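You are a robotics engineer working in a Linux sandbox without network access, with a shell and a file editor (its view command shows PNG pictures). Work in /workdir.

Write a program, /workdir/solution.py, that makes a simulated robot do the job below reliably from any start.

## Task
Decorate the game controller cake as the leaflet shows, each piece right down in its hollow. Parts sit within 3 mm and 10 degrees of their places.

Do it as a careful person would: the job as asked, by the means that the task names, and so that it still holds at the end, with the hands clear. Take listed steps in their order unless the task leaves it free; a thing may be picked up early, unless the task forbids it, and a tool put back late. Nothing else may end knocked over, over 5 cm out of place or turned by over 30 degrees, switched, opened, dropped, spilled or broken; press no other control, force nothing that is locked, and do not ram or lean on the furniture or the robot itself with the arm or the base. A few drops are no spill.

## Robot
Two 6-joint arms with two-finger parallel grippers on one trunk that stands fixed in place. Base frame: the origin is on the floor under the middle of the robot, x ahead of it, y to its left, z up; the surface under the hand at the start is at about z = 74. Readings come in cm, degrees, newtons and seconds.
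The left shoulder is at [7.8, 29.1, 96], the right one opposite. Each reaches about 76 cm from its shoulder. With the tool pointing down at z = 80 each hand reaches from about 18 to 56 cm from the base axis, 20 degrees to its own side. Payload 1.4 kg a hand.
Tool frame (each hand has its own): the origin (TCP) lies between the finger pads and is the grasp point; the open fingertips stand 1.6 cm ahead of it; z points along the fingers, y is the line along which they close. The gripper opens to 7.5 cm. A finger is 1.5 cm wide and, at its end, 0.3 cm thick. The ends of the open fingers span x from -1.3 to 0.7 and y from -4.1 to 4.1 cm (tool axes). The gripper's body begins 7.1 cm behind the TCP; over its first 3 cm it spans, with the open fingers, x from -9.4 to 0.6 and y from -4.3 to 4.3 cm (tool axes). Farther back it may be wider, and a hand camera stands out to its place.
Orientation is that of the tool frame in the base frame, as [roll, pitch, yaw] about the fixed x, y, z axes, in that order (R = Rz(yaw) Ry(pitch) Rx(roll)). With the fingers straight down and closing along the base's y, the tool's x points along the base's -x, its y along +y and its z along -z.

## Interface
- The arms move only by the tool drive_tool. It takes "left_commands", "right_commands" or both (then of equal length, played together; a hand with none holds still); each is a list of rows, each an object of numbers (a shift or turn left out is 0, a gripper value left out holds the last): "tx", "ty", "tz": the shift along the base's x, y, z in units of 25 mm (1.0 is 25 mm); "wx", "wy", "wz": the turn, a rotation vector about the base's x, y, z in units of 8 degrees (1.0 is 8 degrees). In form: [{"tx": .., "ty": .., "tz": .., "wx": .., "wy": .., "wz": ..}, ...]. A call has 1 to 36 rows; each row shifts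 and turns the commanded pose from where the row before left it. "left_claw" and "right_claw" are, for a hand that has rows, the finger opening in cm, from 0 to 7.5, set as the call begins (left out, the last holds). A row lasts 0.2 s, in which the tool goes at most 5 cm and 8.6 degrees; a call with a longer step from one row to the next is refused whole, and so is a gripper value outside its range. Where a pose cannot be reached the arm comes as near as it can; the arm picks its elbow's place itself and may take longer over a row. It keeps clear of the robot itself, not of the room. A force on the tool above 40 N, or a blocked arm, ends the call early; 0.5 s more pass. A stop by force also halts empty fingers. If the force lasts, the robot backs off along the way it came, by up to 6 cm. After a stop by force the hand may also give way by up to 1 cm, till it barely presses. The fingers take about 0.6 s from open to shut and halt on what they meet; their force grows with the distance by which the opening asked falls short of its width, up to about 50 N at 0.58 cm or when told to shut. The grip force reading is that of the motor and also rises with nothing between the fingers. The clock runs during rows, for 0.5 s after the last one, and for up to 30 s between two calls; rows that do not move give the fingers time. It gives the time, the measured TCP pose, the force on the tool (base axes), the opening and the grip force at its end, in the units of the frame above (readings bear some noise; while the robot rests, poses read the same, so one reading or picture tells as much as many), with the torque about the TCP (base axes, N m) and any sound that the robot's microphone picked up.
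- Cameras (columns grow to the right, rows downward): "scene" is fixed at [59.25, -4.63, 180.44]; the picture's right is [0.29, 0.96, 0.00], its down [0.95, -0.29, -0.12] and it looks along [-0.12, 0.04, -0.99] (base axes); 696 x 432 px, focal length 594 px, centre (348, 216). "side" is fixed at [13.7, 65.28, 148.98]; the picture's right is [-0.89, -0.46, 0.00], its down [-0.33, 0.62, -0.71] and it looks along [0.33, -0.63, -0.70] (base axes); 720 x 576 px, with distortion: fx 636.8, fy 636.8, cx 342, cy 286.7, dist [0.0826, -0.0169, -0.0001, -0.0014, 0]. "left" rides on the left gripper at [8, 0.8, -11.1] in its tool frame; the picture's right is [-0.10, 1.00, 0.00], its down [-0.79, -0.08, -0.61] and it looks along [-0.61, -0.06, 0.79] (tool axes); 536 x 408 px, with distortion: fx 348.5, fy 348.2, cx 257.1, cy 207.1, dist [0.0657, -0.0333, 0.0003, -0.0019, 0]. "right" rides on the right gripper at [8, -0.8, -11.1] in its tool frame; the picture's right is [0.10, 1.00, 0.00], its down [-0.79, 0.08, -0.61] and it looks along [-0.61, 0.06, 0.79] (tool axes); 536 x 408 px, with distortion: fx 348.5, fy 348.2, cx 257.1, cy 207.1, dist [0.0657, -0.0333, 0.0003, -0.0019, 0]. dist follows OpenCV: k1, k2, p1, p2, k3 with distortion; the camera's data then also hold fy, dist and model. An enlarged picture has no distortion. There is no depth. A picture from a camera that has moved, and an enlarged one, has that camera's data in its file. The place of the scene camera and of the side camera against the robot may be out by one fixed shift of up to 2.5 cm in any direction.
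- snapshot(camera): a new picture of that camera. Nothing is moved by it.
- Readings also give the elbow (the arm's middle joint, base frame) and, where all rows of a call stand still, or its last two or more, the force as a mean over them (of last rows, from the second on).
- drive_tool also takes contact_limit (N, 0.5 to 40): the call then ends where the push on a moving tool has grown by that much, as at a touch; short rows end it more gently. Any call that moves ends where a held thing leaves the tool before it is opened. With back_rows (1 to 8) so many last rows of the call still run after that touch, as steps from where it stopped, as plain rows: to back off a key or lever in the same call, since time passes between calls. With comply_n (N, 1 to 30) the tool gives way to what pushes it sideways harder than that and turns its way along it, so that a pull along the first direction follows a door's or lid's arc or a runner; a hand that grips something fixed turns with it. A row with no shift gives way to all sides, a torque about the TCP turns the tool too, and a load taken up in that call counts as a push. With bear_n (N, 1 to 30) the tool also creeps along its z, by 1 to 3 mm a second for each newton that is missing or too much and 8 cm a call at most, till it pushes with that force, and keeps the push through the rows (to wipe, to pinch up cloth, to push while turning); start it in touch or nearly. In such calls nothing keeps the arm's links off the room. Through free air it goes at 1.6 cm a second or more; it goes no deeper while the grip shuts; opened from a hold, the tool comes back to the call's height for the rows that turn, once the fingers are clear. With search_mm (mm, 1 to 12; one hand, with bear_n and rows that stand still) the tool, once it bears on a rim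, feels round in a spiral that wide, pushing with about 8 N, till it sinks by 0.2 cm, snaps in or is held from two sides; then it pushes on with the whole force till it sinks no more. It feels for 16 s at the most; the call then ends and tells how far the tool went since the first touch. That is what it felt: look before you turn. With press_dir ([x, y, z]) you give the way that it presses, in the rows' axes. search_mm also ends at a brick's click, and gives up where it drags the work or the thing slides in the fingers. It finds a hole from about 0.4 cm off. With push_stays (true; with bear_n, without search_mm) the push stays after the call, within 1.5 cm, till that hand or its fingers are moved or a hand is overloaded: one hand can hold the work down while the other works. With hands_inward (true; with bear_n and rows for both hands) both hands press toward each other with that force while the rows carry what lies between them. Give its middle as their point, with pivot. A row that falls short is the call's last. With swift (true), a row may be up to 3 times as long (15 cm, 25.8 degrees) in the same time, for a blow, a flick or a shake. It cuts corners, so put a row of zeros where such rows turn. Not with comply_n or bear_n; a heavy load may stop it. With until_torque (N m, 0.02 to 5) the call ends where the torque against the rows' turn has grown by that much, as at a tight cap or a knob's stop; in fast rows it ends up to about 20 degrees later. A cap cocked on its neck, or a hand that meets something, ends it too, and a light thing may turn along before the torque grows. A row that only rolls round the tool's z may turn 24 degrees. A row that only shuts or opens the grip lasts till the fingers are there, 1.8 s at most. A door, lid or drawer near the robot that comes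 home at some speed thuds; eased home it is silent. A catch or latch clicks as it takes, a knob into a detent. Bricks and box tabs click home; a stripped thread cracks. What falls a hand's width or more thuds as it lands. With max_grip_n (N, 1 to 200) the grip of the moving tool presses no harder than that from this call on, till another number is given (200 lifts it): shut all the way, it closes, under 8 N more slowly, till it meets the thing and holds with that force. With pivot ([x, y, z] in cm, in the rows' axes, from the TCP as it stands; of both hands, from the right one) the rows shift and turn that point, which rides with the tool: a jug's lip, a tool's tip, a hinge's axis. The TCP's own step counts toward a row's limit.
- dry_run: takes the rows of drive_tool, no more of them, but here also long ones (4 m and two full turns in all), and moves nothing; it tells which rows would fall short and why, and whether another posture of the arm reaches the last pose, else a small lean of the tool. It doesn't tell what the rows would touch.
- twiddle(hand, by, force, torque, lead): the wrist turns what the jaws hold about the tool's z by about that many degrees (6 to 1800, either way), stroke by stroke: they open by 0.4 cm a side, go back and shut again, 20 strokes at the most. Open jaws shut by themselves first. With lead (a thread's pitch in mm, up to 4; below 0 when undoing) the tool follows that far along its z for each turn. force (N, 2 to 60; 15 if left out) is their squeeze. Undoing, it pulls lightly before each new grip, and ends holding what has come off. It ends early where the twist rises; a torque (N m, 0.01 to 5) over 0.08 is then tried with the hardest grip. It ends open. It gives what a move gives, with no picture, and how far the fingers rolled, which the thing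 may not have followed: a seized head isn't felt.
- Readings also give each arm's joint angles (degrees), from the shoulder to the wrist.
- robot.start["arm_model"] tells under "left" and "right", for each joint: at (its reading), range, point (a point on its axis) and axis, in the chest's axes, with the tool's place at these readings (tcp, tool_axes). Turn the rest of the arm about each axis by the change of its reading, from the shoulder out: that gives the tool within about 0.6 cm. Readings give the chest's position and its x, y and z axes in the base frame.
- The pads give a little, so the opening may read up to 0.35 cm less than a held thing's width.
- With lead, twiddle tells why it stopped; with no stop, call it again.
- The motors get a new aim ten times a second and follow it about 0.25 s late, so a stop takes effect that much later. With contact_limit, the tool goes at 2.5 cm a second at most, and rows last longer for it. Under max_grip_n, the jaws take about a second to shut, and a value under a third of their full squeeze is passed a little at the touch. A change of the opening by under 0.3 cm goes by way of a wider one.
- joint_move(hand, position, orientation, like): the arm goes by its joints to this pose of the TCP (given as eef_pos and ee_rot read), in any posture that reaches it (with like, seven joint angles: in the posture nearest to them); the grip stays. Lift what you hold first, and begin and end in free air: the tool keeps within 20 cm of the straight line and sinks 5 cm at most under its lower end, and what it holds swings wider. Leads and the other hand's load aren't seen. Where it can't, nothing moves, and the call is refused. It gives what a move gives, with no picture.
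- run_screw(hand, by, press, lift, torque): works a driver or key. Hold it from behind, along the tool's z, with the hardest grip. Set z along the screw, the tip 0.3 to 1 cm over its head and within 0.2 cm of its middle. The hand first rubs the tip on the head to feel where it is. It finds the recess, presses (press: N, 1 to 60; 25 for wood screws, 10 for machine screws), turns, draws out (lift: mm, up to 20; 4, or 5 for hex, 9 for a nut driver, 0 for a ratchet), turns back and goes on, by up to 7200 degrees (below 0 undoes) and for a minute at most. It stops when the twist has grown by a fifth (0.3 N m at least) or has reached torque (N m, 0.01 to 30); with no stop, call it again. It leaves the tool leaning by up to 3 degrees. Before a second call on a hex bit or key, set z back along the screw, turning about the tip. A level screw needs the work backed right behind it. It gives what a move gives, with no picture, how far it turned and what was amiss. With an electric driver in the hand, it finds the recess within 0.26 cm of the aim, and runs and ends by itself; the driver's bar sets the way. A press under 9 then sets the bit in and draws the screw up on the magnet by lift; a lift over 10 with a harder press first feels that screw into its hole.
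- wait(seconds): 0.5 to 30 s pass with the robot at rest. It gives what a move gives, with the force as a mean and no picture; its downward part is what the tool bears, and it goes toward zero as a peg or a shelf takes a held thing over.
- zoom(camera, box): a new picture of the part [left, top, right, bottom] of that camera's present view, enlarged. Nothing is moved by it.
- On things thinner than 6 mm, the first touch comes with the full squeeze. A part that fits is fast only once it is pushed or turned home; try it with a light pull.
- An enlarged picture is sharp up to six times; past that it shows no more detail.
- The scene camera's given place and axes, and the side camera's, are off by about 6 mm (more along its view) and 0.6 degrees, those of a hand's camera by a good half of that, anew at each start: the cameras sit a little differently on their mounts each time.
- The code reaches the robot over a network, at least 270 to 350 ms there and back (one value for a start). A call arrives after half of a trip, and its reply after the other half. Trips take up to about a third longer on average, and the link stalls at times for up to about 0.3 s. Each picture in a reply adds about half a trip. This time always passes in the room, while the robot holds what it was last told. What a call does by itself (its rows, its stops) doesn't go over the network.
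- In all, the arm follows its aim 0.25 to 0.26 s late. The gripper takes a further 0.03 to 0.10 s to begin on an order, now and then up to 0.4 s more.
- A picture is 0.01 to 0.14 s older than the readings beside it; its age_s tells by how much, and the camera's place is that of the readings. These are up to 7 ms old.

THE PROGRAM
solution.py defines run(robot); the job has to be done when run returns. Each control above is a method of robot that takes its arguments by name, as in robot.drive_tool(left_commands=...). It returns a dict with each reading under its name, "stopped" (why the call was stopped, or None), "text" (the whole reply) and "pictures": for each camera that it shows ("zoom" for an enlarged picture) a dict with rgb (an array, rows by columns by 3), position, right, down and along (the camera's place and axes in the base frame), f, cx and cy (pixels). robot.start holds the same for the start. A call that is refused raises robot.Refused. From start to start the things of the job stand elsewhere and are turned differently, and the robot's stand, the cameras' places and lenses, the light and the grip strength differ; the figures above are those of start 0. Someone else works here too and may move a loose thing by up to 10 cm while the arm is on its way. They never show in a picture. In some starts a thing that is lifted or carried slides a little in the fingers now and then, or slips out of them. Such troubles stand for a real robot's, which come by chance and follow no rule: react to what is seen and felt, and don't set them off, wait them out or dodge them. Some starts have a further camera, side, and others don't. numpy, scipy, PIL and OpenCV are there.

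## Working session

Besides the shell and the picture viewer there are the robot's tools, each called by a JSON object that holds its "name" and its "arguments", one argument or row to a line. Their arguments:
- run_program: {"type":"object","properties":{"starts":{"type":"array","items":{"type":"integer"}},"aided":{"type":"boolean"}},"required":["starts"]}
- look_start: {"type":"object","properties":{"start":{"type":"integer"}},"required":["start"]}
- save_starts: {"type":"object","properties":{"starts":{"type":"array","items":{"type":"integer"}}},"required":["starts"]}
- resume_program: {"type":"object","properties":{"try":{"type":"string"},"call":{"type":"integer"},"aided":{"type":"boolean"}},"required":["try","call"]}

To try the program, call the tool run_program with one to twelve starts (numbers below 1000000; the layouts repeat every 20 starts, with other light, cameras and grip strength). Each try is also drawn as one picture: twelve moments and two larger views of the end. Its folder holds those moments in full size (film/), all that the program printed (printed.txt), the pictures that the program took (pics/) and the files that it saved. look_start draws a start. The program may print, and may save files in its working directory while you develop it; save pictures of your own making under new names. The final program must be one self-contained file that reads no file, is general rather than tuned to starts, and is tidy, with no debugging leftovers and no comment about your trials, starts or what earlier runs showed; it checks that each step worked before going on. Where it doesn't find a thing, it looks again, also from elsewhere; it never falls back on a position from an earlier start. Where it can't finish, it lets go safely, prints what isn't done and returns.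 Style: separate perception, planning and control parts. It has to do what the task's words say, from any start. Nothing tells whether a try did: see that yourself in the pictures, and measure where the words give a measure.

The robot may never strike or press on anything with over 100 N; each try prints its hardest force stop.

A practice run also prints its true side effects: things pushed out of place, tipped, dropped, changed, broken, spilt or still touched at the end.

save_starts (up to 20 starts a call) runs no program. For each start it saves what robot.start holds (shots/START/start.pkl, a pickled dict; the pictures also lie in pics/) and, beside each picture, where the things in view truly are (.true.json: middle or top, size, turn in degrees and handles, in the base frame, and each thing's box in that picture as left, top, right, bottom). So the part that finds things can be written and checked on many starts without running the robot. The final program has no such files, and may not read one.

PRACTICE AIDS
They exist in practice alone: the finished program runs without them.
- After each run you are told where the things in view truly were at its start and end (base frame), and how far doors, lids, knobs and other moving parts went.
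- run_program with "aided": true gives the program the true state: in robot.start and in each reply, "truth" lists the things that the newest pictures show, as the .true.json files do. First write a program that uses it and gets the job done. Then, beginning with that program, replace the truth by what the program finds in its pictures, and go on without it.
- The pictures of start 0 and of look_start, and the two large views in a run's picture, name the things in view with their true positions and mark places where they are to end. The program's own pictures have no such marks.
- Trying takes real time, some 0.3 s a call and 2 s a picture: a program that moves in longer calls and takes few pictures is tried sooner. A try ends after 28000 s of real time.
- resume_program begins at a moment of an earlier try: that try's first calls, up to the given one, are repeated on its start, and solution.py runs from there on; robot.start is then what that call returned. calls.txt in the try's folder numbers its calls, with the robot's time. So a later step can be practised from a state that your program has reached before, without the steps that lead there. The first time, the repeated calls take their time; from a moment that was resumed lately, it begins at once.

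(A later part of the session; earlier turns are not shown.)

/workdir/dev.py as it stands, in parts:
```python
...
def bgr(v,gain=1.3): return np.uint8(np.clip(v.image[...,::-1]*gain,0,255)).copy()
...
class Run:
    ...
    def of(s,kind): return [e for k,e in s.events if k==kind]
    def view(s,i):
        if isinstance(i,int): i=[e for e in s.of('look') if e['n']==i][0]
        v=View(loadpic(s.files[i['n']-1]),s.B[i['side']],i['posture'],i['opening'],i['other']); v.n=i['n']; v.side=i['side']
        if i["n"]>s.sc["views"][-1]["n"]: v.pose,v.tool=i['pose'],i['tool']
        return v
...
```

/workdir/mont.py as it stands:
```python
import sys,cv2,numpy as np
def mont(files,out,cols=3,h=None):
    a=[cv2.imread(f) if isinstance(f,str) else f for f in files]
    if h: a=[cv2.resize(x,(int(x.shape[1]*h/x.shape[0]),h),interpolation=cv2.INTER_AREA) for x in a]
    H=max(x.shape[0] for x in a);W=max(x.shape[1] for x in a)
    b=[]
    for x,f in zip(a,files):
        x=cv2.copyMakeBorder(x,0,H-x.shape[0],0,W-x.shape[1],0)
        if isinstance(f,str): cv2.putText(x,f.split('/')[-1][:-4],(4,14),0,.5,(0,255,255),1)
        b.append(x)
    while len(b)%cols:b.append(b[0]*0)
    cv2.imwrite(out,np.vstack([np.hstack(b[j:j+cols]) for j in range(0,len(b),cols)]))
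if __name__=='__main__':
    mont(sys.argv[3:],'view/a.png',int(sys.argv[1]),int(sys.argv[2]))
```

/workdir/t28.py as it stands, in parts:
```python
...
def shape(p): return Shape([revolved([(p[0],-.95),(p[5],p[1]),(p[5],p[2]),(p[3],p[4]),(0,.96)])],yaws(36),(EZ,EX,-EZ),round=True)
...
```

```bash
cd /workdir && cat src/i_job.py
```

```text
# =====================================================================================================================
# The job: looking round, then picking, regrasping and setting in piece by piece, with a check after each step.
# =====================================================================================================================

# Poses of a hand for a look round, and for a wider one: distance and bearing from its base, height, lean and heading.
ROUND = ((25, 8, 25, 5, 8), (33, 4, 29, 15, 4), (37, -32, 28, 15, -15), (29, -42, 25, 5, -15), (19, 5, 24, -6, 5))
WIDER_ROUND = ROUND + ((42, -10, 30, 30, -10), (42, -30, 30, 30, -30), (22, -20, 26, 0, -20))
ENTERED = 0.28  # how far under the rim a piece has to be for being in its hollow
MISHAPS = (Setback, ValueError, cv2.error)  # a fit to a bad picture may fail in its arithmetic


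class Lookout:
    """Moves the arms about and keeps the scene up to date with their cameras."""

    def __init__(self, robot):
        self.arms = left, right = Arm(robot, "left"), Arm(robot, "right")
        left.other, right.other = right, left
        self.scene = None

    def rise(self, arm, planner, step=1.2):
        path = planner.ascent(arm, arm.angles)
        if len(path) > 1:
            arm.follow(path[:0:-3][::-1], step)

    def way(self, arm, goals, planner):
        """Corners of a clear way that the robot allows, to the first goal that has one; None if none has."""
        ways = (corners for goal in goals for corners in itertools.islice(planner.routes(arm, goal), 6))
        return next(filter(arm.can_follow, ways), None)

    def travel(self, arm, goals, planner):
        """Takes the arm to the first goal that it can get to, if need be by parking the other. Tells whether it did."""
        self.rise(arm, planner)
        corners = self.way(arm, goals, planner)
        if corners is None and not arm.other.piece:
            self.park(arm.other)
            corners = self.way(arm, goals, planner)
        if corners is not None:
            arm.swing(corners)
        return corners is not None

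    def park(self, arm):
        if self.scene is None:
            arm.swing([arm.home])
        elif np.abs(arm.angles - arm.home).max() > 3 * DEG:
            planner = Planner(self.scene, arm.piece)
            self.rise(arm, planner)
            corners = self.way(arm, [arm.home], planner)
            arm.swing([arm.kinematics.limited(raised(arm.angles, 10)), arm.home] if corners is None else corners)

    def make_room(self, arm, angles, gap):
        """Parks the other arm if it is idle and would be nearer than this to the arm at these angles."""
        if not arm.other.piece and gap_between(balls(arm.body, angles), balls(arm.other.body, arm.other.angles)) < gap:
            self.park(arm.other)

    def face(self, arm, planner, target, radius, cost, others=None):
        """Brings an empty hand's camera to a good place for seeing the target. Tells whether it did.

        `others` are the angles that the other arm is going to have, if it is at work.
        """
        if arm.opening < 7:
            self.rise(arm, planner)
            arm.spread(OPEN)
        goals = planner.viewpoints(arm, target, radius, cost, arm.other.home if others is None else others)
        if not len(goals):
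            return False
        self.make_room(arm, goals[0], 12)
        return np.abs(goals[0] - arm.angles).max() < 2 * DEG or self.travel(arm, goals[:6], planner)

    def peer(self, planner, target, radius, cost, span, far=False):
        """A view of the target by the nearer, or the farther, of the empty hands that can get to one."""
        for arm in sorted(self.arms, key=lambda arm: np.linalg.norm(target - arm.kinematics.base), reverse=far):
            if not arm.piece and self.face(arm, planner, target, radius, cost):
                return arm.look(target, span)
        raise Setback("neither hand can get a view")

    def survey(self):
        """Looks over the table and calibrates the hands on the cake, anew if that is moved. Returns the views."""
        for arm in self.arms:
            self.park(arm)
            arm.spread(OPEN)
        for stances in 2 * [ROUND] + 2 * [WIDER_ROUND]:
            views = self.look_round(stances)
            cake = self.calibrate(views, None)
            if cake is not None and self.cake_stayed(views):
                self.scene = Scene(cake, views)
                views += self.circle_cake()
                if self.cake_stayed(views):
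                    self.scene = Scene(self.calibrate(views, cake), views)
                    return views
        raise Setback("the cake is not to be seen, or doesn't stay where it is")

    def look_round(self, stances):
        """Both hands' views from these stances. At first, each camera is set right by the table and its fingers."""
        views = []
        for arm in self.arms:
            for stance in stances:
                arm.swing([arm.stance(*stance)])
                views.append(arm.look())
                if self.scene is None and arm.body.mount is arm.body.given_mount:
                    arm.body.tint = views[-1].wood_tint()
                    arm.body.fit_mount(arm.look(carry(arm.tool, [-EX])[0], 8.5))
            arm.swing([arm.home])
        return views

    def circle_cake(self):
        """Both hands' views of the cake, from close by and from several sides."""
        planner, middle, views = Planner(self.scene), self.scene.cake[:3, 3], []
        for arm in self.arms:
            toward = unit((middle - arm.kinematics.base) * [1, 1, 0])
            for heading, elevation in ((-65, 35), (-25, 62), (0, 30), (25, 55), (65, 35)):
                direction = about(2, heading * DEG) @ toward - np.tan(elevation * DEG) * EZ
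                if self.face(arm, planner, middle, 3, looking_along(direction, 30)):
                    views.append(arm.look(middle, 27))
            self.park(arm)
        return views

    def cake_stayed(self, views):
        """Tells whether a new view from the same place bears out the first of the views that shows the cake."""
        for view, before, _ in sightings(views, None):
            arm = next(arm for arm in self.arms if arm.body is view.body)
            arm.swing([view.posture[:6]])
            again = arm.look()
            arm.swing([arm.home])
            return shows_cake_again(again, before)
        return False

    def calibrate(self, views, cake):
        """Calibrates the arms on the cake, which is near the given pose if there is one. Returns its pose, if known."""
        bodies = [arm.body for arm in self.arms]
        for body in bodies:
            body.errors = Body.USUAL if cake is None else body.errors
        for _ in range(3 if cake is None else 2):
            found = list(sightings(views, cake))
            if not found:
                break
            best = max((fit for _, fit, _ in found), key=lambda fit: fit.support ** 2 * fit.seen)
            seen = [(view, inverse(view.pose) @ fit.place, information) for view, fit, information in found]
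            cake = calibrate(bodies, seen, best.place if cake is None else cake)
        for view in views:
            view.update()
        return cake

    def look_again(self):
        """Finds the cake and the boards anew, as they may have been moved. Returns the views of the table."""
        self.follow_cake()
        for arm in self.arms:
            self.park(arm)
            arm.spread(OPEN)
        views = self.look_round(ROUND)
        self.scene.furnish(views)
        return views

    def follow_cake(self):
        """Finds the cake anew, and takes what sits in it along."""
        scene = self.scene
        for arm in self.arms:
            self.park(arm)
        for far in (False, True):
            view = self.peer(Planner(scene), scene.cake[:3, 3], 4, looking_along(EX - 2 * EZ, 38), 40, far)
            fit, _ = find_cake(view, scene.cake[2, 3], view.covered)
            if fit.support > 0.4 and fit.seen > 60:
                move = difference(fit.place, scene.cake) * [1, 1, 0, 0, 0, 1]
                cake = nudged(scene.cake, move) if np.any(np.abs(move) > spreads(0.6, 1.5 * DEG)) else scene.cake
                for piece in scene.filled.values():
                    piece.pose = cake @ inverse(scene.cake) @ piece.pose
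                scene.cake = cake
                return

    def examine(self, piece):
        """Looks closely, from up to four sides, at where a piece is thought to be. Tells whether it is there."""
        scene, shape, offset = self.scene, piece.shape, abs(piece.shape.parts[0][:, 2].mean())
        floor = scene.ground()[cells(piece.pose[:3, 3])]
        near = np.minimum(piece.pose[:3, 3], [np.inf, np.inf, floor + shape.size[2] / 2 + offset])
        piece.pose, piece.sure = pose(piece.pose[:3, :3], near), False
        planner, on_cake, views, seen, axis = Planner(scene, piece), scene.is_cake(floor), [], {}, EZ
        for elevation in (60, 40 if on_cake else 25, 45, 45):
            cost = looking_down(elevation, [near - view.pose[:3, 3] for view in views], axis=axis)
            span = 2 * shape.radius + 4 * offset + (3.5 if views and not on_cake else 6.5)
            view = self.peer(planner, near, shape.radius, cost, span)
            views.append(Anchor(scene).set_right(view) if on_cake else view)
            pixel = scene.pick_out(view, piece.name, near, 2 + shape.radius)
            if pixel is not None:
                seen[view] = pixel
                near = meeting_point(seen, seen.values(), near)
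            if 2 * len(seen) < len(views):
                break
            if len(views) > 1:
                piece.pose = pose(piece.pose[:3, :3], near)
                fit, clear = locate(scene, piece, views, 1 + offset)
                support = sorted(fit.supports)[-2]
                piece.pose, piece.sure, axis = fit.place, support > 0.45, fit.place[:3, 2] if shape is BUTTON else EZ
                if clear and support > 0.62:
                    break
        return piece.sure

    def take_stock(self, views):
        """Finds the pieces that the views show, and looks at each closely; then searches for those that are missing."""
        scene, wanted = self.scene, [hollow.piece for hollow in HOLLOWS]
        likely = {name: [place for place, _ in scene.candidates(views, name)] for name in PIECES}
        for name, places in likely.items():
            count = max(1, wanted.count(name))
            scene.pieces += [Thing(name, *PIECES[name], pose(position=place)) for place in places[:count]]
        left_to_right = sorted(scene.pieces, key=lambda piece: -piece.pose[1, 3])
        missing = [piece for piece in left_to_right if not self.confirm(piece)]
        views = self.look_again()
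        for piece in missing:
            self.search(piece.name, piece.pose[:3, 3], views, 12 if piece.name in wanted else 1)

    def confirm(self, piece):
        """Tells whether a close look finds the piece, and strikes it from the scene if not."""
        try:
            self.examine(piece)
        except MISHAPS as mishap:
            print(f"{piece.name}: {mishap}")
        if not piece.sure:
            self.scene.pieces.remove(piece)
        return piece.sure

    def search(self, name, near, views, looks):
        """Seeks a piece in the views, then with further looks: near a place, and wherever none has shown.

        Returns the piece, if it is found.
        """
        scene, tried = self.scene, []
        reach = np.min([np.linalg.norm(PLAN - arm.kinematics.base[:2], axis=-1) for arm in self.arms], 0)
        unseen = (scene.field & (reach < 68)) * (0.05 + np.exp(-(np.linalg.norm(PLAN - near[:2], axis=-1) / 12) ** 2))
        for number in range(looks + 1):
            if number:
                index = np.unravel_index(np.argmax(blurred(np.float32(unseen), 3 / CELL) * scene.field), unseen.shape)
                target, views = np.r_[PLAN[index], scene.ground()[index] + 1], []
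                unseen *= np.where(np.linalg.norm(PLAN - target[:2], axis=-1) < 5, 0.3, 1)
                with suppress(Setback):
                    views = [self.peer(Planner(scene), target, 1, looking_along(-EZ, 32), 30, number % 3 == 0)]
            for view in views:
                unseen *= np.where(scene.overlooked(view), 0.03 if number else 0.6, 1)
            for place, _ in scene.candidates(views, name)[:3]:
                if all(np.linalg.norm(place - other) > 2 for other in tried[-6:]):
                    tried.append(place)
                    scene.pieces.append(Thing(name, *PIECES[name], pose(position=place)))
                    if self.confirm(scene.pieces[-1]):
                        return scene.pieces[-1]
        return None


class Decorator(Lookout):
    """Takes the pieces to their hollows."""

    def __init__(self, robot):
        super().__init__(robot)
        self.tried, self.misfits = [], 0  # stances used for the present hollow; insertions tried with the present hold

    def spare(self, hollow):
        """A piece for the hollow, seen closely; None if none is to be found."""
        seat = (self.scene.cake @ hollow.seat())[:3, 3]
        loose = [piece for piece in self.scene.pieces
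                 if piece.name == hollow.piece and piece not in self.scene.filled.values()]
        loose.sort(key=lambda piece: (piece.sure, np.linalg.norm(piece.pose[:3, 3] - seat)))
        if loose and (loose[0].sure or self.confirm(loose[0])):
            return loose[0]
        found = self.search(hollow.piece, loose[0].pose[:3, 3] if loose else seat, self.look_again(), 14)
        return found or next(iter(loose[1:]), None)

    def approach(self, arm, angles, planner):
        """Takes the arm to where it can come straight down to these angles."""
        self.tried.append((arm, angles))
        self.make_room(arm, angles, ARM_GAP + 3)
        if not self.travel(arm, planner.ascent(arm, angles)[-1:], planner):
            self.tried += 2 * self.tried[-1:]
            raise Setback(f"there is no clear way for the {arm.side} arm")

    def pick(self, handling):
        """Picks up the piece. Returns the arm that holds it."""
        piece, choice = handling.piece, handling.choose_grasp()
        piece.sure = False
        if not choice:
            raise Setback(f"there is no way to grasp the {piece.name}")
        arm, angles, grasp = choice
        tool, width = arm.body.tool(angles), grasp.widths[0]
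        self.rise(arm, handling)
        arm.spread(width + 2 * PICK_GAP)
        self.approach(arm, angles, handling)
        for part in (0.4, 0):
            tool = self.aim_at(arm, piece, tool)
            arm.slide(shifted(tool, part * (arm.tool[2, 3] - tool[2, 3]) * EZ), free=part > 0)
        if np.linalg.norm(difference(tool, arm.tool)[:3]) > 0.7:
            self.look_again()
            raise Setback(f"the fingers are held up beside the {piece.name}")
        arm.trim(tool, spreads(0.1, 2.5 * DEG))
        hold = gripped(piece.shape, inverse(arm.tool) @ piece.pose)
        arm.shut()
        if not width - 0.5 < arm.opening < width + 0.3:
            arm.spread(width + 2 * PICK_GAP)
            raise Setback(f"the fingers missed the {piece.name}")
        arm.piece, arm.grasp, arm.hold, self.misfits = piece, grasp, hold, 0
        self.rise(arm, handling)
        self.check_hold(arm)
        return arm

    def aim_at(self, arm, piece, tool):
        """Looks at a piece that is about to be grasped. Returns the tool's pose for that, as it now needs to be."""
        scene, middle = self.scene, piece.pose[:3, 3]
        view = arm.look(middle, 2 * piece.shape.radius + 4)
        sight = scene.sight(view, piece, scene.ground()[cells(middle)])
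        fit = refit(piece, piece.pose, [sight], firmness([0.3, 0.3, 0.1], np.array([1, 1, 3]) * DEG), 1.0, EZ)
        if fit.seen < 0.3 * len(silhouette(view, piece.shape, piece.pose)[0]):
            return tool
        move = difference(fit.place, piece.pose)
        if fit.support < 0.45 or np.linalg.norm(move[:3]) > 1.0 or np.linalg.norm(move[3:]) > 10 * DEG:
            raise Setback(f"the {piece.name} is no longer where it was")
        tool = shifted(tool, move[:3]) if piece.shape.round else fit.place @ inverse(piece.pose) @ tool
        piece.pose = fit.place
        return tool

    def check_hold(self, arm):
        """Looks how the piece sits in the fingers."""
        view = arm.look((arm.tool @ arm.hold)[:3, 3], 2 * arm.piece.shape.radius + 2.5)
        firm = firmness([0.25, 0.08, 0.25], np.array([1.5, 5, 1.5]) * DEG, view.tool[:3, :3])
        fit = refit(arm.piece, view.tool @ arm.hold, [Sight(view, view.covered)], firm, 1.0, view.tool[:3, 1])
        if fit.support > 0.5:
            arm.hold = inverse(view.tool) @ fit.place

    def put_down(self, arm, handling, angles, place):
        """Leaves the held piece on the table, to be grasped anew."""
        piece, tool = arm.piece, arm.body.tool(angles)
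        self.approach(arm, angles, handling)
        self.check_hold(arm)
        tips = carry(tool, gripper_points(arm.opening, 4))
        lowest = np.r_[carry(tool, arm.load_points()), tips - 0.2 * EZ][:, 2].min()
        tool = shifted(tool, (place[2, 3] - piece.shape.drop(place[:3, :3]) - lowest) * EZ)
        arm.slide(shifted(tool, 1.5 * EZ))
        arm.slide(shifted(tool, -0.3 * EZ), 0.4, False)
        arm.ease()
        piece.pose = pose(nearest_rest(piece.shape, place[:3, :3])[0], (arm.tool @ arm.hold)[:3, 3])
        arm.spread(arm.opening + 2 * PICK_GAP + 0.1)
        self.rise(arm, handling)

    def measure(self, arm, hollow, anchors):
        """Sees with both cameras where the held piece is over the cake. Returns the cake's pose as the arm reads it."""
        scene, piece, views = self.scene, arm.piece, []
        target = carry(scene.cake, [(*hollow.place, piece.shape.size[2] / 2)])[0]
        for each in (arm, arm.other):
            piece.pose = anchors[arm].move @ arm.tool @ arm.hold
            views.append(anchors[each].set_right(each.look(target, 9 + piece.shape.size[2])))
        own, start = views[0], views[0].tool @ arm.hold
        covers = [own.gripper, views[1].mask(arm.parts(own.tool), 0.2)]
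        sights = [Sight(view, cover | scene.hidden(view, start[:3, 3], scene.cake[2, 3], piece, False),
                        anchors[each].doubt, 0.3) for view, cover, each in zip(views, covers, (arm, arm.other))]
        firm = firmness(0.4, np.array([1.5, 4, 1.5]) * DEG, own.tool[:3, :3])
        fit = refit(piece, start, sights, firm, 1.0, own.tool[:3, 1])
        if max(fit.supports) < 0.55:
            self.check_hold(arm)
            raise Setback(f"the {piece.name} doesn't show clearly in the fingers")
        linked = any(sight.doubt < 0.1 and support > 0.5 for sight, support in zip(sights, fit.supports))
        if not linked or self.misfits == 1 and any(sight.doubt == Anchor.UNKNOWN for sight in sights):
            self.follow_cake()
            raise Setback("the cake's hollows don't show where they were")
        arm.hold = inverse(own.tool) @ shifted(fit.place, fit.drifts[0])
        anchors[arm].move = fit.place @ inverse(arm.tool @ arm.hold)
        return inverse(anchors[arm].move) @ scene.cake

    def insert(self, arm, handling, angles, place):
        """Sets the held piece into its hollow while the other hand's camera watches, and lets go of it."""
        scene, hollow, piece, planned = self.scene, handling.hollow, arm.piece, arm.body.tool(angles)
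        seat = pose((inverse(scene.cake) @ place)[:3, :3], hollow.seat()[:3, 3])
        target, anchors = carry(scene.cake, [(*hollow.place, 0.4)])[0], {each: Anchor(scene) for each in self.arms}
        self.misfits += 1
        self.approach(arm, angles, handling)
        own_ray = target - (planned @ arm.body.mount)[:3, 3]
        self.face(arm.other, handling, target, 0.8, looking_down(32, [own_ray], 75), angles)
        inward = unit((arm.kinematics.base - target) * [1, 1, 0])
        bearings = (2 * self.misfits + np.array([-2, -1])) * 140 * DEG
        offsets = [0.02 * inward, *0.08 * about(2, bearings) @ inward]
        if not any(self.try_entering(arm, hollow, seat, anchors, planned, offset) for offset in offsets):
            raise Setback(f"the {piece.name} won't go into its hollow")
        piece.pose = scene.cake @ seat
        arm.spread(arm.opening + 2 * RELEASE_GAP + 0.1)
        self.rise(arm, handling, 0.5)
        views = [(anchor.set_right(each.look(piece.pose[:3, 3], 9 + piece.shape.size[2])), anchor.doubt)
                 for each, anchor in anchors.items()]
        seated = seated_pose(scene, piece, hollow, views)
        if seated is None:
            raise Setback(f"the {piece.name} doesn't seem to sit right")
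        piece.pose, piece.sure, scene.filled[hollow] = seated, True, piece

    def try_entering(self, arm, hollow, seat, anchors, planned, offset):
        """Lines the held piece up over its hollow and lowers it. Tells whether it went in; lifts it again if not."""
        shape = arm.piece.shape
        foot = pose(position=-shape.size[2] / 2 * seat[2, :3])
        tolerances = spreads([0.04, 0.04, 0.08], np.array([1.5, 1.5, 10 if shape.round else 2.6 / shape.radius]) * DEG)
        for look in range(4):
            cake = self.measure(arm, hollow, anchors)
            rim, frame = cake @ shifted(seat, hollow.depth * EZ) @ foot, arm.hold @ foot
            tool = rim @ inverse(frame)
            room = carry(inverse(cake) @ tool, gripper_points(arm.opening, 4))[:, 2].min()
            if room < min(hollow.depth, 1) - 0.22 or np.linalg.norm(difference(tool, planned)[3:]) > 10 * DEG:
                raise Setback(f"the {arm.piece.name} sits otherwise in the fingers than was planned for")
            start = arm.tool
            moves = arm.line_up(shifted(rim, offset - 0.1 * EZ), frame, tolerances)
            if moves <= look and np.linalg.norm(difference(arm.tool, start)[:3]) < 0.8:
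                break

        def sunk():
            return difference(rim, arm.tool @ frame)[2]

        arm.dip(min(0.7, room) - sunk())
        for _ in range(2):
            if 0.12 < sunk() < min(hollow.depth, room) - 0.2:
                arm.slide(shifted(arm.tool, (sunk() - min(hollow.depth + 0.15, room)) * EZ), 0.25, False)
        arm.ease()
        if sunk() > max(ENTERED, 0.4 * hollow.depth):
            return True
        arm.dip(-HOVER - sunk())
        return False

    def advance(self, hollow):
        """Takes a piece one move nearer to the hollow. Tells whether there is a piece to go on with."""
        for arm in self.arms:
            if arm.piece:
                arm.ease()
            if arm.adrift and not arm.other.piece:
                self.park(arm.other)
        arm = next((arm for arm in self.arms if arm.piece), None)
        piece = arm.piece if arm else self.spare(hollow)
        if piece is None:
            return False
        if not arm and lies_at(piece.shape, piece.pose, self.scene.cake @ hollow.seat(), 0.27):
            self.scene.filled[hollow] = piece
            return True
        handling = Handling(self.scene, self.arms, piece, hollow, self.tried)
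        arm = arm or self.pick(handling)
        angles, place, final = handling.choose_destination(arm, self.misfits < 3)
        (self.insert if final else self.put_down)(arm, handling, angles, place)
        return True

    def fill(self, hollow):
        """Works at a hollow till its piece sits in it, or till too much has gone wrong."""
        self.tried = []
        for _ in range(16):
            try:
                if hollow in self.scene.filled or not self.advance(hollow):
                    break
            except MISHAPS as mishap:
                print(f"{hollow.piece}: {mishap}")
        self.let_go(hollow)

    def let_go(self, hollow):
        """Puts down whatever is still held."""
        for arm in self.arms * 3:
            try:
                if arm.piece:
                    handling = Handling(self.scene, self.arms, arm.piece, hollow, self.tried)
                    self.put_down(arm, handling, *handling.refuge(arm))
            except MISHAPS as mishap:
                print(f"{hollow.piece}: {mishap}")

    def inspect(self):
        """Looks at the whole cake with each hand. A hollow whose piece doesn't show right in it counts as empty."""
        scene, middle, views = self.scene, self.scene.cake[:3, 3], []
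        for arm in self.arms:
            direction = unit(middle - arm.kinematics.base) - 0.7 * EZ
            if self.face(arm, Planner(scene), middle, 4, looking_along(direction, 34)):
                anchor = Anchor(scene)
                views.append((anchor.set_right(arm.look(middle, 24)), anchor.doubt))
            self.park(arm)
        for hollow, piece in list(scene.filled.items()):
            if views and seated_pose(scene, piece, hollow, views) is None:
                scene.filled.pop(hollow).sure = False

    def decorate(self):
        """Takes the leaflet's steps in their order, and within a step the hollows that are farther away first."""
        for _ in range(3):
            for step in STEPS:
                for hollow in sorted(step, key=lambda hollow: -(self.scene.cake @ hollow.seat())[0, 3]):
                    self.fill(hollow)
                if not all(hollow in self.scene.filled for hollow in step):
                    break
            else:
                self.inspect()
            if len(self.scene.filled) == len(HOLLOWS):
                return


def run(robot):
    job = Decorator(robot)
    for _ in range(3):
        try:
            if job.scene is None or not job.scene.pieces:
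                job.take_stock(job.survey())
            job.decorate()
            break
        except MISHAPS as mishap:
            print(f"Interrupted: {mishap}")
    for arm in 2 * job.arms:
        with suppress(*MISHAPS):
            job.park(arm)
    undone = [hollow.piece for hollow in HOLLOWS if job.scene is None or hollow not in job.scene.filled]
    print("Not in place: " + ", ".join(undone) if undone else "All pieces are in place.")
```

```bash
cd /workdir && cat src/b_models.py | sed -n 1,130p; grep -n "bar" runs/032_start116/log.txt | cut -c1-160 | head -20; grep -n "bar" runs/032_start111/log.txt | cut -c1-160 | head -20; ls runs/032_start116/pics | head -5
```

```text
# =====================================================================================================================
# Shapes of the pieces, the cake and the gripper, and what the leaflet asks for.
# =====================================================================================================================


def revolved(profile):
    """Points of a round body about the z axis, from (radius, height) pairs."""
    angles = np.linspace(0, 2 * np.pi, 32, endpoint=False)
    return np.array([(r * np.cos(a), r * np.sin(a), z) for r, z in profile for a in angles])


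def rounded_box(size, radius):
    signs = np.array(list(itertools.product((-1, 1), repeat=3)))
    ways = unit(list(itertools.product((0, 1), repeat=3))[1:])
    return (signs[:, None] * (np.array(size) / 2 - radius + radius * ways)).reshape(-1, 3)


def yaws(count):
    return about(2, np.arange(count) * 2 * np.pi / count)


@dataclass
class Pinch:
    """Two opposite faces, or lines, at which fingers can hold a shape; they lie along x and z of the frame."""

    frame: np.ndarray
    width: float
    half: tuple  # half their size along x and z
    cost: float = 0.0


@dataclass(eq=False)
class Shape:
    """A union of convex parts about its middle, with z up when it stands as it should."""

    parts: list
    alike: np.ndarray = field(default_factory=lambda: yaws(1))  # turns that leave it looking the same
    rests: tuple = ()  # its axes that point up when it lies still on a level surface, the upright one first
    pinches: tuple = ()
    round: bool = False

    def __post_init__(self):
        self.points = np.vstack(self.parts)
        self.size = np.ptp(self.points, axis=0)
        self.radius = np.linalg.norm(self.points, axis=1).max()

    def area(self):
        """About how large its main colour shows from any side."""
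        return 1.1 * np.prod(np.ptp(self.parts[0] if self.round else self.points, axis=0)) ** (2 / 3)

    def drop(self, rotation):
        """How far its lowest point is under its middle."""
        return -(rotation[..., 2, :] @ self.points.T).min(-1)


OVER = about(0, np.pi)
ENDWISE = pose(about(0, 90 * DEG))  # pinched by top and bottom, a piece can only be taken to where there is more room
BUTTON = Shape([revolved([(0.87, -0.95), (0.995, -0.79), (0.995, 0.66), (0.76, 0.9), (0, 0.96)])],
               alike=yaws(36), rests=(EZ, EX, -EZ), round=True,
               pinches=(Pinch(pose(position=-0.07 * EZ), 2.0, (0, 0.72)),
                        Pinch(ENDWISE, 1.9, (0.5, 0.5), 1),
                        Pinch(ENDWISE @ pose(OVER), 1.9, (0.5, 0.5), 1)))
BAR = Shape([rounded_box((2.6, 1.2, 1.8), 0.15)],
            alike=np.r_[yaws(2), yaws(2) @ OVER], rests=(EZ, EY, EX),
            pinches=(Pinch(pose(), 1.2, (1.15, 0.75)),
                     Pinch(pose(about(2, 90 * DEG)), 2.6, (0.45, 0.75)),
                     Pinch(ENDWISE, 1.8, (1.15, 0.45), 1)))
CROSS = Shape([rounded_box((5, 1.7, 1.8), 0.15), rounded_box((1.7, 5, 1.8), 0.15)],
              alike=np.r_[yaws(4), yaws(4) @ OVER], rests=(EZ, EX, unit([1, 1, 0])),
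              pinches=(Pinch(pose(), 5.0, (0.7, 0.75)),
                       Pinch(pose(position=1.7 * EX), 1.7, (0.65, 0.75), 2)))
STICK = Shape([revolved([(1.6, 1.35), (1.6, 2.2), (1.25, 2.43)]),
               revolved([(0.55, -2.45), (0.7, -2.3), (0.7, 1.35)])],
              alike=yaws(36), rests=(EZ, unit([0.97, 0, 0.24]), -EZ), round=True,
              pinches=(Pinch(pose(position=1.78 * EZ), 3.2, (0, 0.43)),
                       Pinch(pose(position=-0.5 * EZ), 1.4, (0, 1.7), 0.5)))
BOARD = Shape([rounded_box((17, 19, 1), 0.2)])
HOLDER = Shape([rounded_box((11, 3, 1.8), 0.05)])
HOLDER_ON_BOARD = pose(position=(0, 5, 1.4))


@dataclass(eq=False)
class Thing:
    name: str
    shape: Shape
    colours: tuple  # for each part of the shape, the names of the colours that it may show
    pose: np.ndarray = None
    sure: bool = False  # whether the pose is from a close look, with nothing having happened since

    def parts(self):
        return [carry(self.pose, part) for part in self.shape.parts]


@dataclass(eq=False)
class Hollow:
    """A hollow in the cake's frame: x along the cake toward the buttons, y away from the grips, z = 0 at the top."""

    piece: str
    place: tuple
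    depth: float
    rim: np.ndarray  # counterclockwise, about the place

    def seat(self):
        """The pose of its piece when that is right down in it."""
        return pose(position=(*self.place, PIECES[self.piece][0].size[2] / 2 - self.depth))

    def rim_points(self):
        return np.c_[self.rim + self.place, np.zeros(len(self.rim))]


def ring(radius):
    return revolved([(radius, 0)])[:, :2]


def quarters(corners):
    return np.vstack([np.array(corners) @ rotation[:2, :2].T for rotation in yaws(4)])


PIECES = {"cross": (CROSS, ("black", "black")), "bar": (BAR, ("white",)), "stick": (STICK, ("brown", "tan")),
          **{colour + " button": (BUTTON, (colour,)) for colour in ("orange", "pink", "green", "yellow", "red")}}
SLOT = np.array([(1.38, -0.68), (1.38, 0.68), (-1.38, 0.68), (-1.38, -0.68)])
STEPS = [
    [Hollow("cross", (-8.8, 2.5), 0.6, quarters([(2.58, -0.93), (2.58, 0.93), (0.93, 0.93)]))],
    [Hollow("bar", (x, 3.7), 0.6, SLOT) for x in (-2, 2)],
    [Hollow(colour + " button", place, 0.6, ring(1.08)) for colour, place in
     (("orange", (6.3, 2.5)), ("pink", (8.8, 5)), ("green", (11.3, 2.5)), ("yellow", (8.8, 0)))],
    [Hollow("stick", (x, -2.3), 2.0, ring(0.78)) for x in (-4, 4)],
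]
HOLLOWS = [hollow for step in STEPS for hollow in step]
9:[28|66] locate bar [54.66 40.9  74.54] tilt 90 s[0.81 0.73] clear el [56, 25] 
10:[30|70] locate bar [63.56 28.03 74.8 ] tilt 0 s[0.83 0.66] clear el [61, 25] 
37:[64|152] ===== bar t 617 cpu 41 sim 366
55:[75|191] seated? bar [-0.05  0.05  0.02] [0.4 0.1 0. ] [0.9  0.88] 97
56:[75|191] ===== bar t 767 cpu 43 sim 447
65:[81|215] locate bar [32.35 51.85 74.97] tilt 0 s[0.88 0.82] clear el [58, 24] 
83:[92|248] seated? bar [-0.05  0.04  0.01] [ 0.3 -0.7 -1.1] [0.91 0.91] 111
189:[152|439] seated? bar [0.   0.02 0.01] [0.3 0.1 0.1] [0.79 0.76] 49
190:[152|439] seated? bar [0.02 0.01 0.01] [ 0.3  0.1 -0.9] [0.82 0.79] 48
8:[26|62] locate bar [54.19 29.34 74.29] tilt 90 s[0.89 0.9 ] clear el [55, 31] 
12:[34|79] locate bar [37.13  6.6  74.69] tilt 0 s[0.91 0.92] clear el [63, 32] 
36:[64|155] ===== bar t 559 cpu 39 sim 364
57:[77|203] seated? bar [ 0.06 -0.08  0.02] [-0.3  0.5  0.2] [0.84 0.88] 97
58:[77|203] ===== bar t 716 cpu 41 sim 456
67:[83|230] locate bar [31.4   6.43 74.73] tilt 0 s[0.95 0.77] clear el [62, 33] 
82:[92|263] seated? bar [ 0.07 -0.06 -0.  ] [-0.4  0.  -0.5] [0.91 0.93] 125
221:[172|535] seated? bar [-0.01  0.01  0.02] [0.  0.  0.2] [0.84 0.74] 51
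222:[172|535] seated? bar [-0.01  0.03  0.02] [0.1 0.  0.7] [0.82 0.82] 49
000_left.json
000_left.png
000_right.json
000_right.png
000_scene.json
```

```bash
cd /workdir && cat t32.py; ls runs/032_start116/pics | grep zoom | grep png | head -40 | tr '\n' ' '; ls runs/032_start111/pics | grep zoom | grep png | head -60 | tr '\n' ' '
```

```text
from dev import *
# t32.py run n : the views of the locate that ended at picture n
R=Run(sys.argv[1]); ims=[]
for n in map(int,sys.argv[2:]):
  e=[e for e in R.of('locate') if e['views'][-1]['n']==n][0]; sc=R.scene(e['scene']); th=sc.pieces[e['index']]
  for i in e['views']:
    v=R.view(i); im=bgr(v); hid=sc.hidden(v,e['near'],sc.ground()[cells(e['near'])],th); im[hid]=im[hid]*.8+np.array([0,0,40]); draw_thing(im,v,th.shape,e['place']); cv2.putText(im,f'{v.n} {v.side}',(5,20),0,.7,(0,0,255),2); ims.append(im)
mont(ims,'view/a.png',4 if len(ims)>3 else 3,300)
013_zoom.png 014_zoom.png 016_zoom.png 019_zoom.png 021_zoom.png 024_zoom.png 027_zoom.png 029_zoom.png 031_zoom.png 034_zoom.png 036_zoom.png 039_zoom.png 043_zoom.png 048_zoom.png 052_zoom.png 056_zoom.png 059_zoom.png 063_zoom.png 070_zoom.png 073_zoom.png 077_zoom.png 080_zoom.png 084_zoom.png 089_zoom.png 094_zoom.png 098_zoom.png 101_zoom.png 105_zoom.png 108_zoom.png 112_zoom.png 115_zoom.png 119_zoom.png 122_zoom.png 126_zoom.png 129_zoom.png 133_zoom.png 136_zoom.png 140_zoom.png 143_zoom.png 146_zoom.png 013_zoom.png 014_zoom.png 016_zoom.png 019_zoom.png 021_zoom.png 024_zoom.png 027_zoom.png 029_zoom.png 031_zoom.png 034_zoom.png 036_zoom.png 039_zoom.png 043_zoom.png 048_zoom.png 052_zoom.png 056_zoom.png 059_zoom.png 063_zoom.png 069_zoom.png 073_zoom.png 077_zoom.png 080_zoom.png 084_zoom.png 089_zoom.png 094_zoom.png 098_zoom.png 103_zoom.png 106_zoom.png 110_zoom.png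 113_zoom.png 117_zoom.png 121_zoom.png 124_zoom.png 127_zoom.png 131_zoom.png 134_zoom.png 138_zoom.png 141_zoom.png 145_zoom.png 148_zoom.png 152_zoom.png 155_zoom.png 158_zoom.png 162_zoom.png 169_zoom.png 176_zoom.png 178_zoom.png 181_zoom.png 183_zoom.png 185_zoom.png 188_zoom.png 190_zoom.png 193_zoom.png 195_zoom.png 197_zoom.png 203_zoom.png 205_zoom.png 212_zoom.png 218_zoom.png 219_zoom.png 
```

```bash
cd /workdir && cat > t70.py <<'E'
import cv2,numpy as np,glob
ims=[]
for r,lo,hi in (('032_start116',60,67),('032_start116',192,204),('032_start111',56,64),('032_start111',204,215)):
  for f in sorted(glob.glob(f'runs/{r}/pics/*_zoom.png')):
    n=int(f.split('/')[-1][:3])
    ims.append((r,n,f))
import pickle
from dev import *
out=[]
for r,ns in (('032_start116',(66,)),('032_start111',(62,))):
  R=Run('runs/'+r)
  for n in ns:
    e=[e for e in R.of('locate') if e['views'][-1]['n']==n][0]
    for i in e['views']:
      v=R.view(i); out.append(bgr(v))
mont(out,'view/a.png',2,600)
E
python t70.py; sed -n 1,60p dev.py
```

```text
import sys,glob,json,pickle,os,time
exec(compile(''.join(open(f).read() for f in sorted(glob.glob(os.environ.get('SRC','/workdir/src')+'/[a-z]_*.py'))),'/workdir/.all.py','exec'))
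open('/workdir/.all.py','w').write(''.join(open(f).read() for f in sorted(glob.glob(os.environ.get('SRC','/workdir/src')+'/[a-z]_*.py'))))
from mont import mont
np.set_printoptions(precision=2,suppress=True,linewidth=170)
def rd(r,h): return pose(Rotation.from_euler('xyz',r[h+'_ee_rot'],degrees=True).as_matrix(),r[h+'_eef_pos'])
def loadpic(f):
    p={k:(np.array(v) if isinstance(v,list) else v) for k,v in json.load(open(f[:-4]+'.json')).items()}
    p['rgb']=cv2.imread(f)[...,::-1].copy(); p['file']=f; return p
def campose(p):
    u,_,vt=np.linalg.svd(np.c_[p['right'],p['down'],p['along']]); return pose(u@vt,p['position'])
def picfiles(run):
    return sorted([f for f in glob.glob(run+'/pics/*.png') if not os.path.basename(f).startswith('000')],key=lambda f:int(os.path.basename(f).split('_')[0]))
def loadlog(run):
    L=pickle.load(open(run+'/log.pkl','rb')); fs=iter(picfiles(run))
    for e in L[1:]:
        for c,p in e[2].get('pictures',{}).items(): p['file']=next(fs)
    return L
SURVEYS=['data/s%d'%s for s in(29,24,33,35,37,39,20,25)]
def shots(run):
    L=loadlog(run); out=[]
    for name,kw,r,ex in L:
        if name=='zoom':
            p=loadpic(r['pictures']['zoom']['file']); out.append(dict(ex['tag'],pic=p))
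    return L[0][2],out
def bgr(v,gain=1.3): return np.uint8(np.clip(v.image[...,::-1]*gain,0,255)).copy()
def dots(im,px,col=(0,255,0),r=0):
    for p in px:
        if np.abs(p).max()<5000: cv2.circle(im,(int(round(p[0])),int(round(p[1]))),r,col,-1)
    return im
def draw_thing(im,v,shape,place,col=(0,255,0)): return dots(im,v.project(carry(place,silhouette(v,shape,place)[0])),col)
def draw_cake(im,v,cake,col=(0,255,0),hid=None,r=0): return dots(im,v.project(carry(cake,rim_edges(v,cake,v.gripper if hid is None else hid,2.5).points)),col,r)
PAL=dict(wood=(90,140,180),tan=(60,170,220),purple=(200,70,130),teal=(160,150,70),blue=(200,50,0),white=(255,255,255),black=(0,0,0),brown=(20,50,100),pink=(200,130,255),red=(0,0,255),orange=(0,130,255),yellow=(0,255,255),green=(0,200,0))
def classes(v): return np.uint8(sum(v.share(k)[...,None]*np.array(PAL[k]) for k in v.shares))
def load_views(run):
    st,S=shots(run); st['pictures']={h:loadpic(f'{run}/pics/000_{h}.png') for h in('left','right')} if os.path.exists(f'{run}/pics/000_left.json') else st['pictures']
    B={h:Body(h,st) for h in('left','right')}; V=[]
    for s in S:
        b=B[s['side']]; q=b.kinematics.solve(campose(s['pic'])@inverse(b.given_mount))
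        v=View(s['pic'],b,np.r_[q,s['slack']],s['opening']); v.tag=s['tag']; v.side=s['side']; V.append(v)
    return st,B,V
def load_cal(run):
    st,B,V=load_views(run)
    cake,c=pickle.load(open(run+'/cal.pkl','rb'))
    for h in B: B[h].mount,B[h].tint,B[h].errors=c[h]
    for v in V: v.update()
    tr=[t for t in st['truth'] if 'controller' in t['name']][0]
    W=cake@inverse(pose(about(2,tr['yaw']*DEG),np.array(tr['centre'])+[0,0,3]))  # true world -> my world
    return st,B,V,cake,W
class Run:
    def __init__(s,run):
        s.run=run; d=pickle.load(open(run+'/ev.pkl','rb')); s.events,s.moves,s.start=d['events'],d['moves'],d['start']; s.files=picfiles(run)
        st=dict(s.start); s.B={h:Body(h,st) for h in('left','right')}
        e=[e for k,e in s.events if k=='scene']
        if e:
            s.sc=e[0]
            for h,b in s.B.items(): b.mount,b.tint,b.errors=s.sc['bodies'][h]
    def of(s,kind): return [e for k,e in s.events if k==kind]
    def view(s,i):
        if isinstance(i,int): i=[e for e in s.of('look') if e['n']==i][0]Traceback (most recent call last):
  File "/workdir/t70.py", line 13, in <module>
    e=[e for e in R.of('locate') if e['views'][-1]['n']==n][0]
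      ~~~~~~~~~~~~~~~~~~~~~~~~~~~~~~~~~~~~~~~~~~~~~~~~~~~~~^^^
IndexError: list index out of range
```

View /workdir/view/a.png

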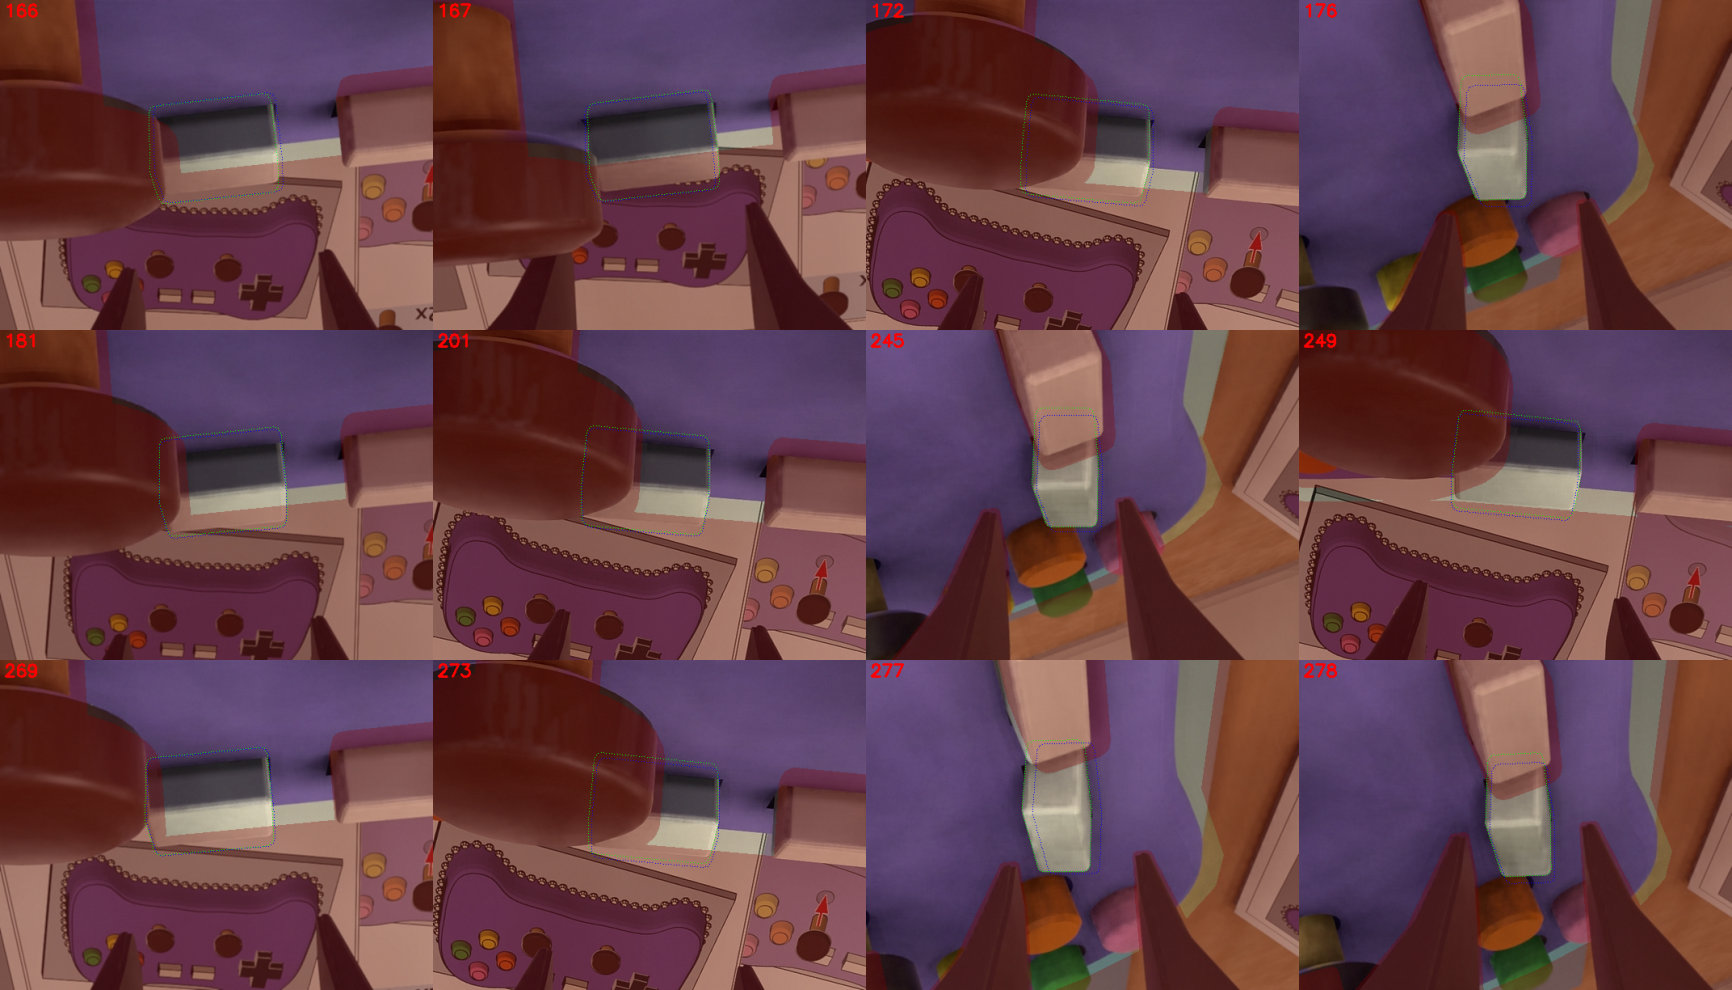

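```bash
cd /workdir && cat > t70.py <<'E'
from dev import *
out=[]
for r,ns in (('032_start116',(27,28,76,77,78,79)),('032_start111',(25,26,78,79,80,81))):
  R=Run('runs/'+r)
  for n in ns:
      v=R.view(n); im=bgr(v,1.0); h,w=im.shape[:2]; k=min(h,w)//3; im=im[h//2-k:h//2+k,w//2-k:w//2+k].copy(); cv2.putText(im,f'{n}',(5,20),0,.7,(0,0,255),2); out.append(im)
mont(out,'view/a.png',4,420)
E
python t70.py
```

```text
(no output)
```

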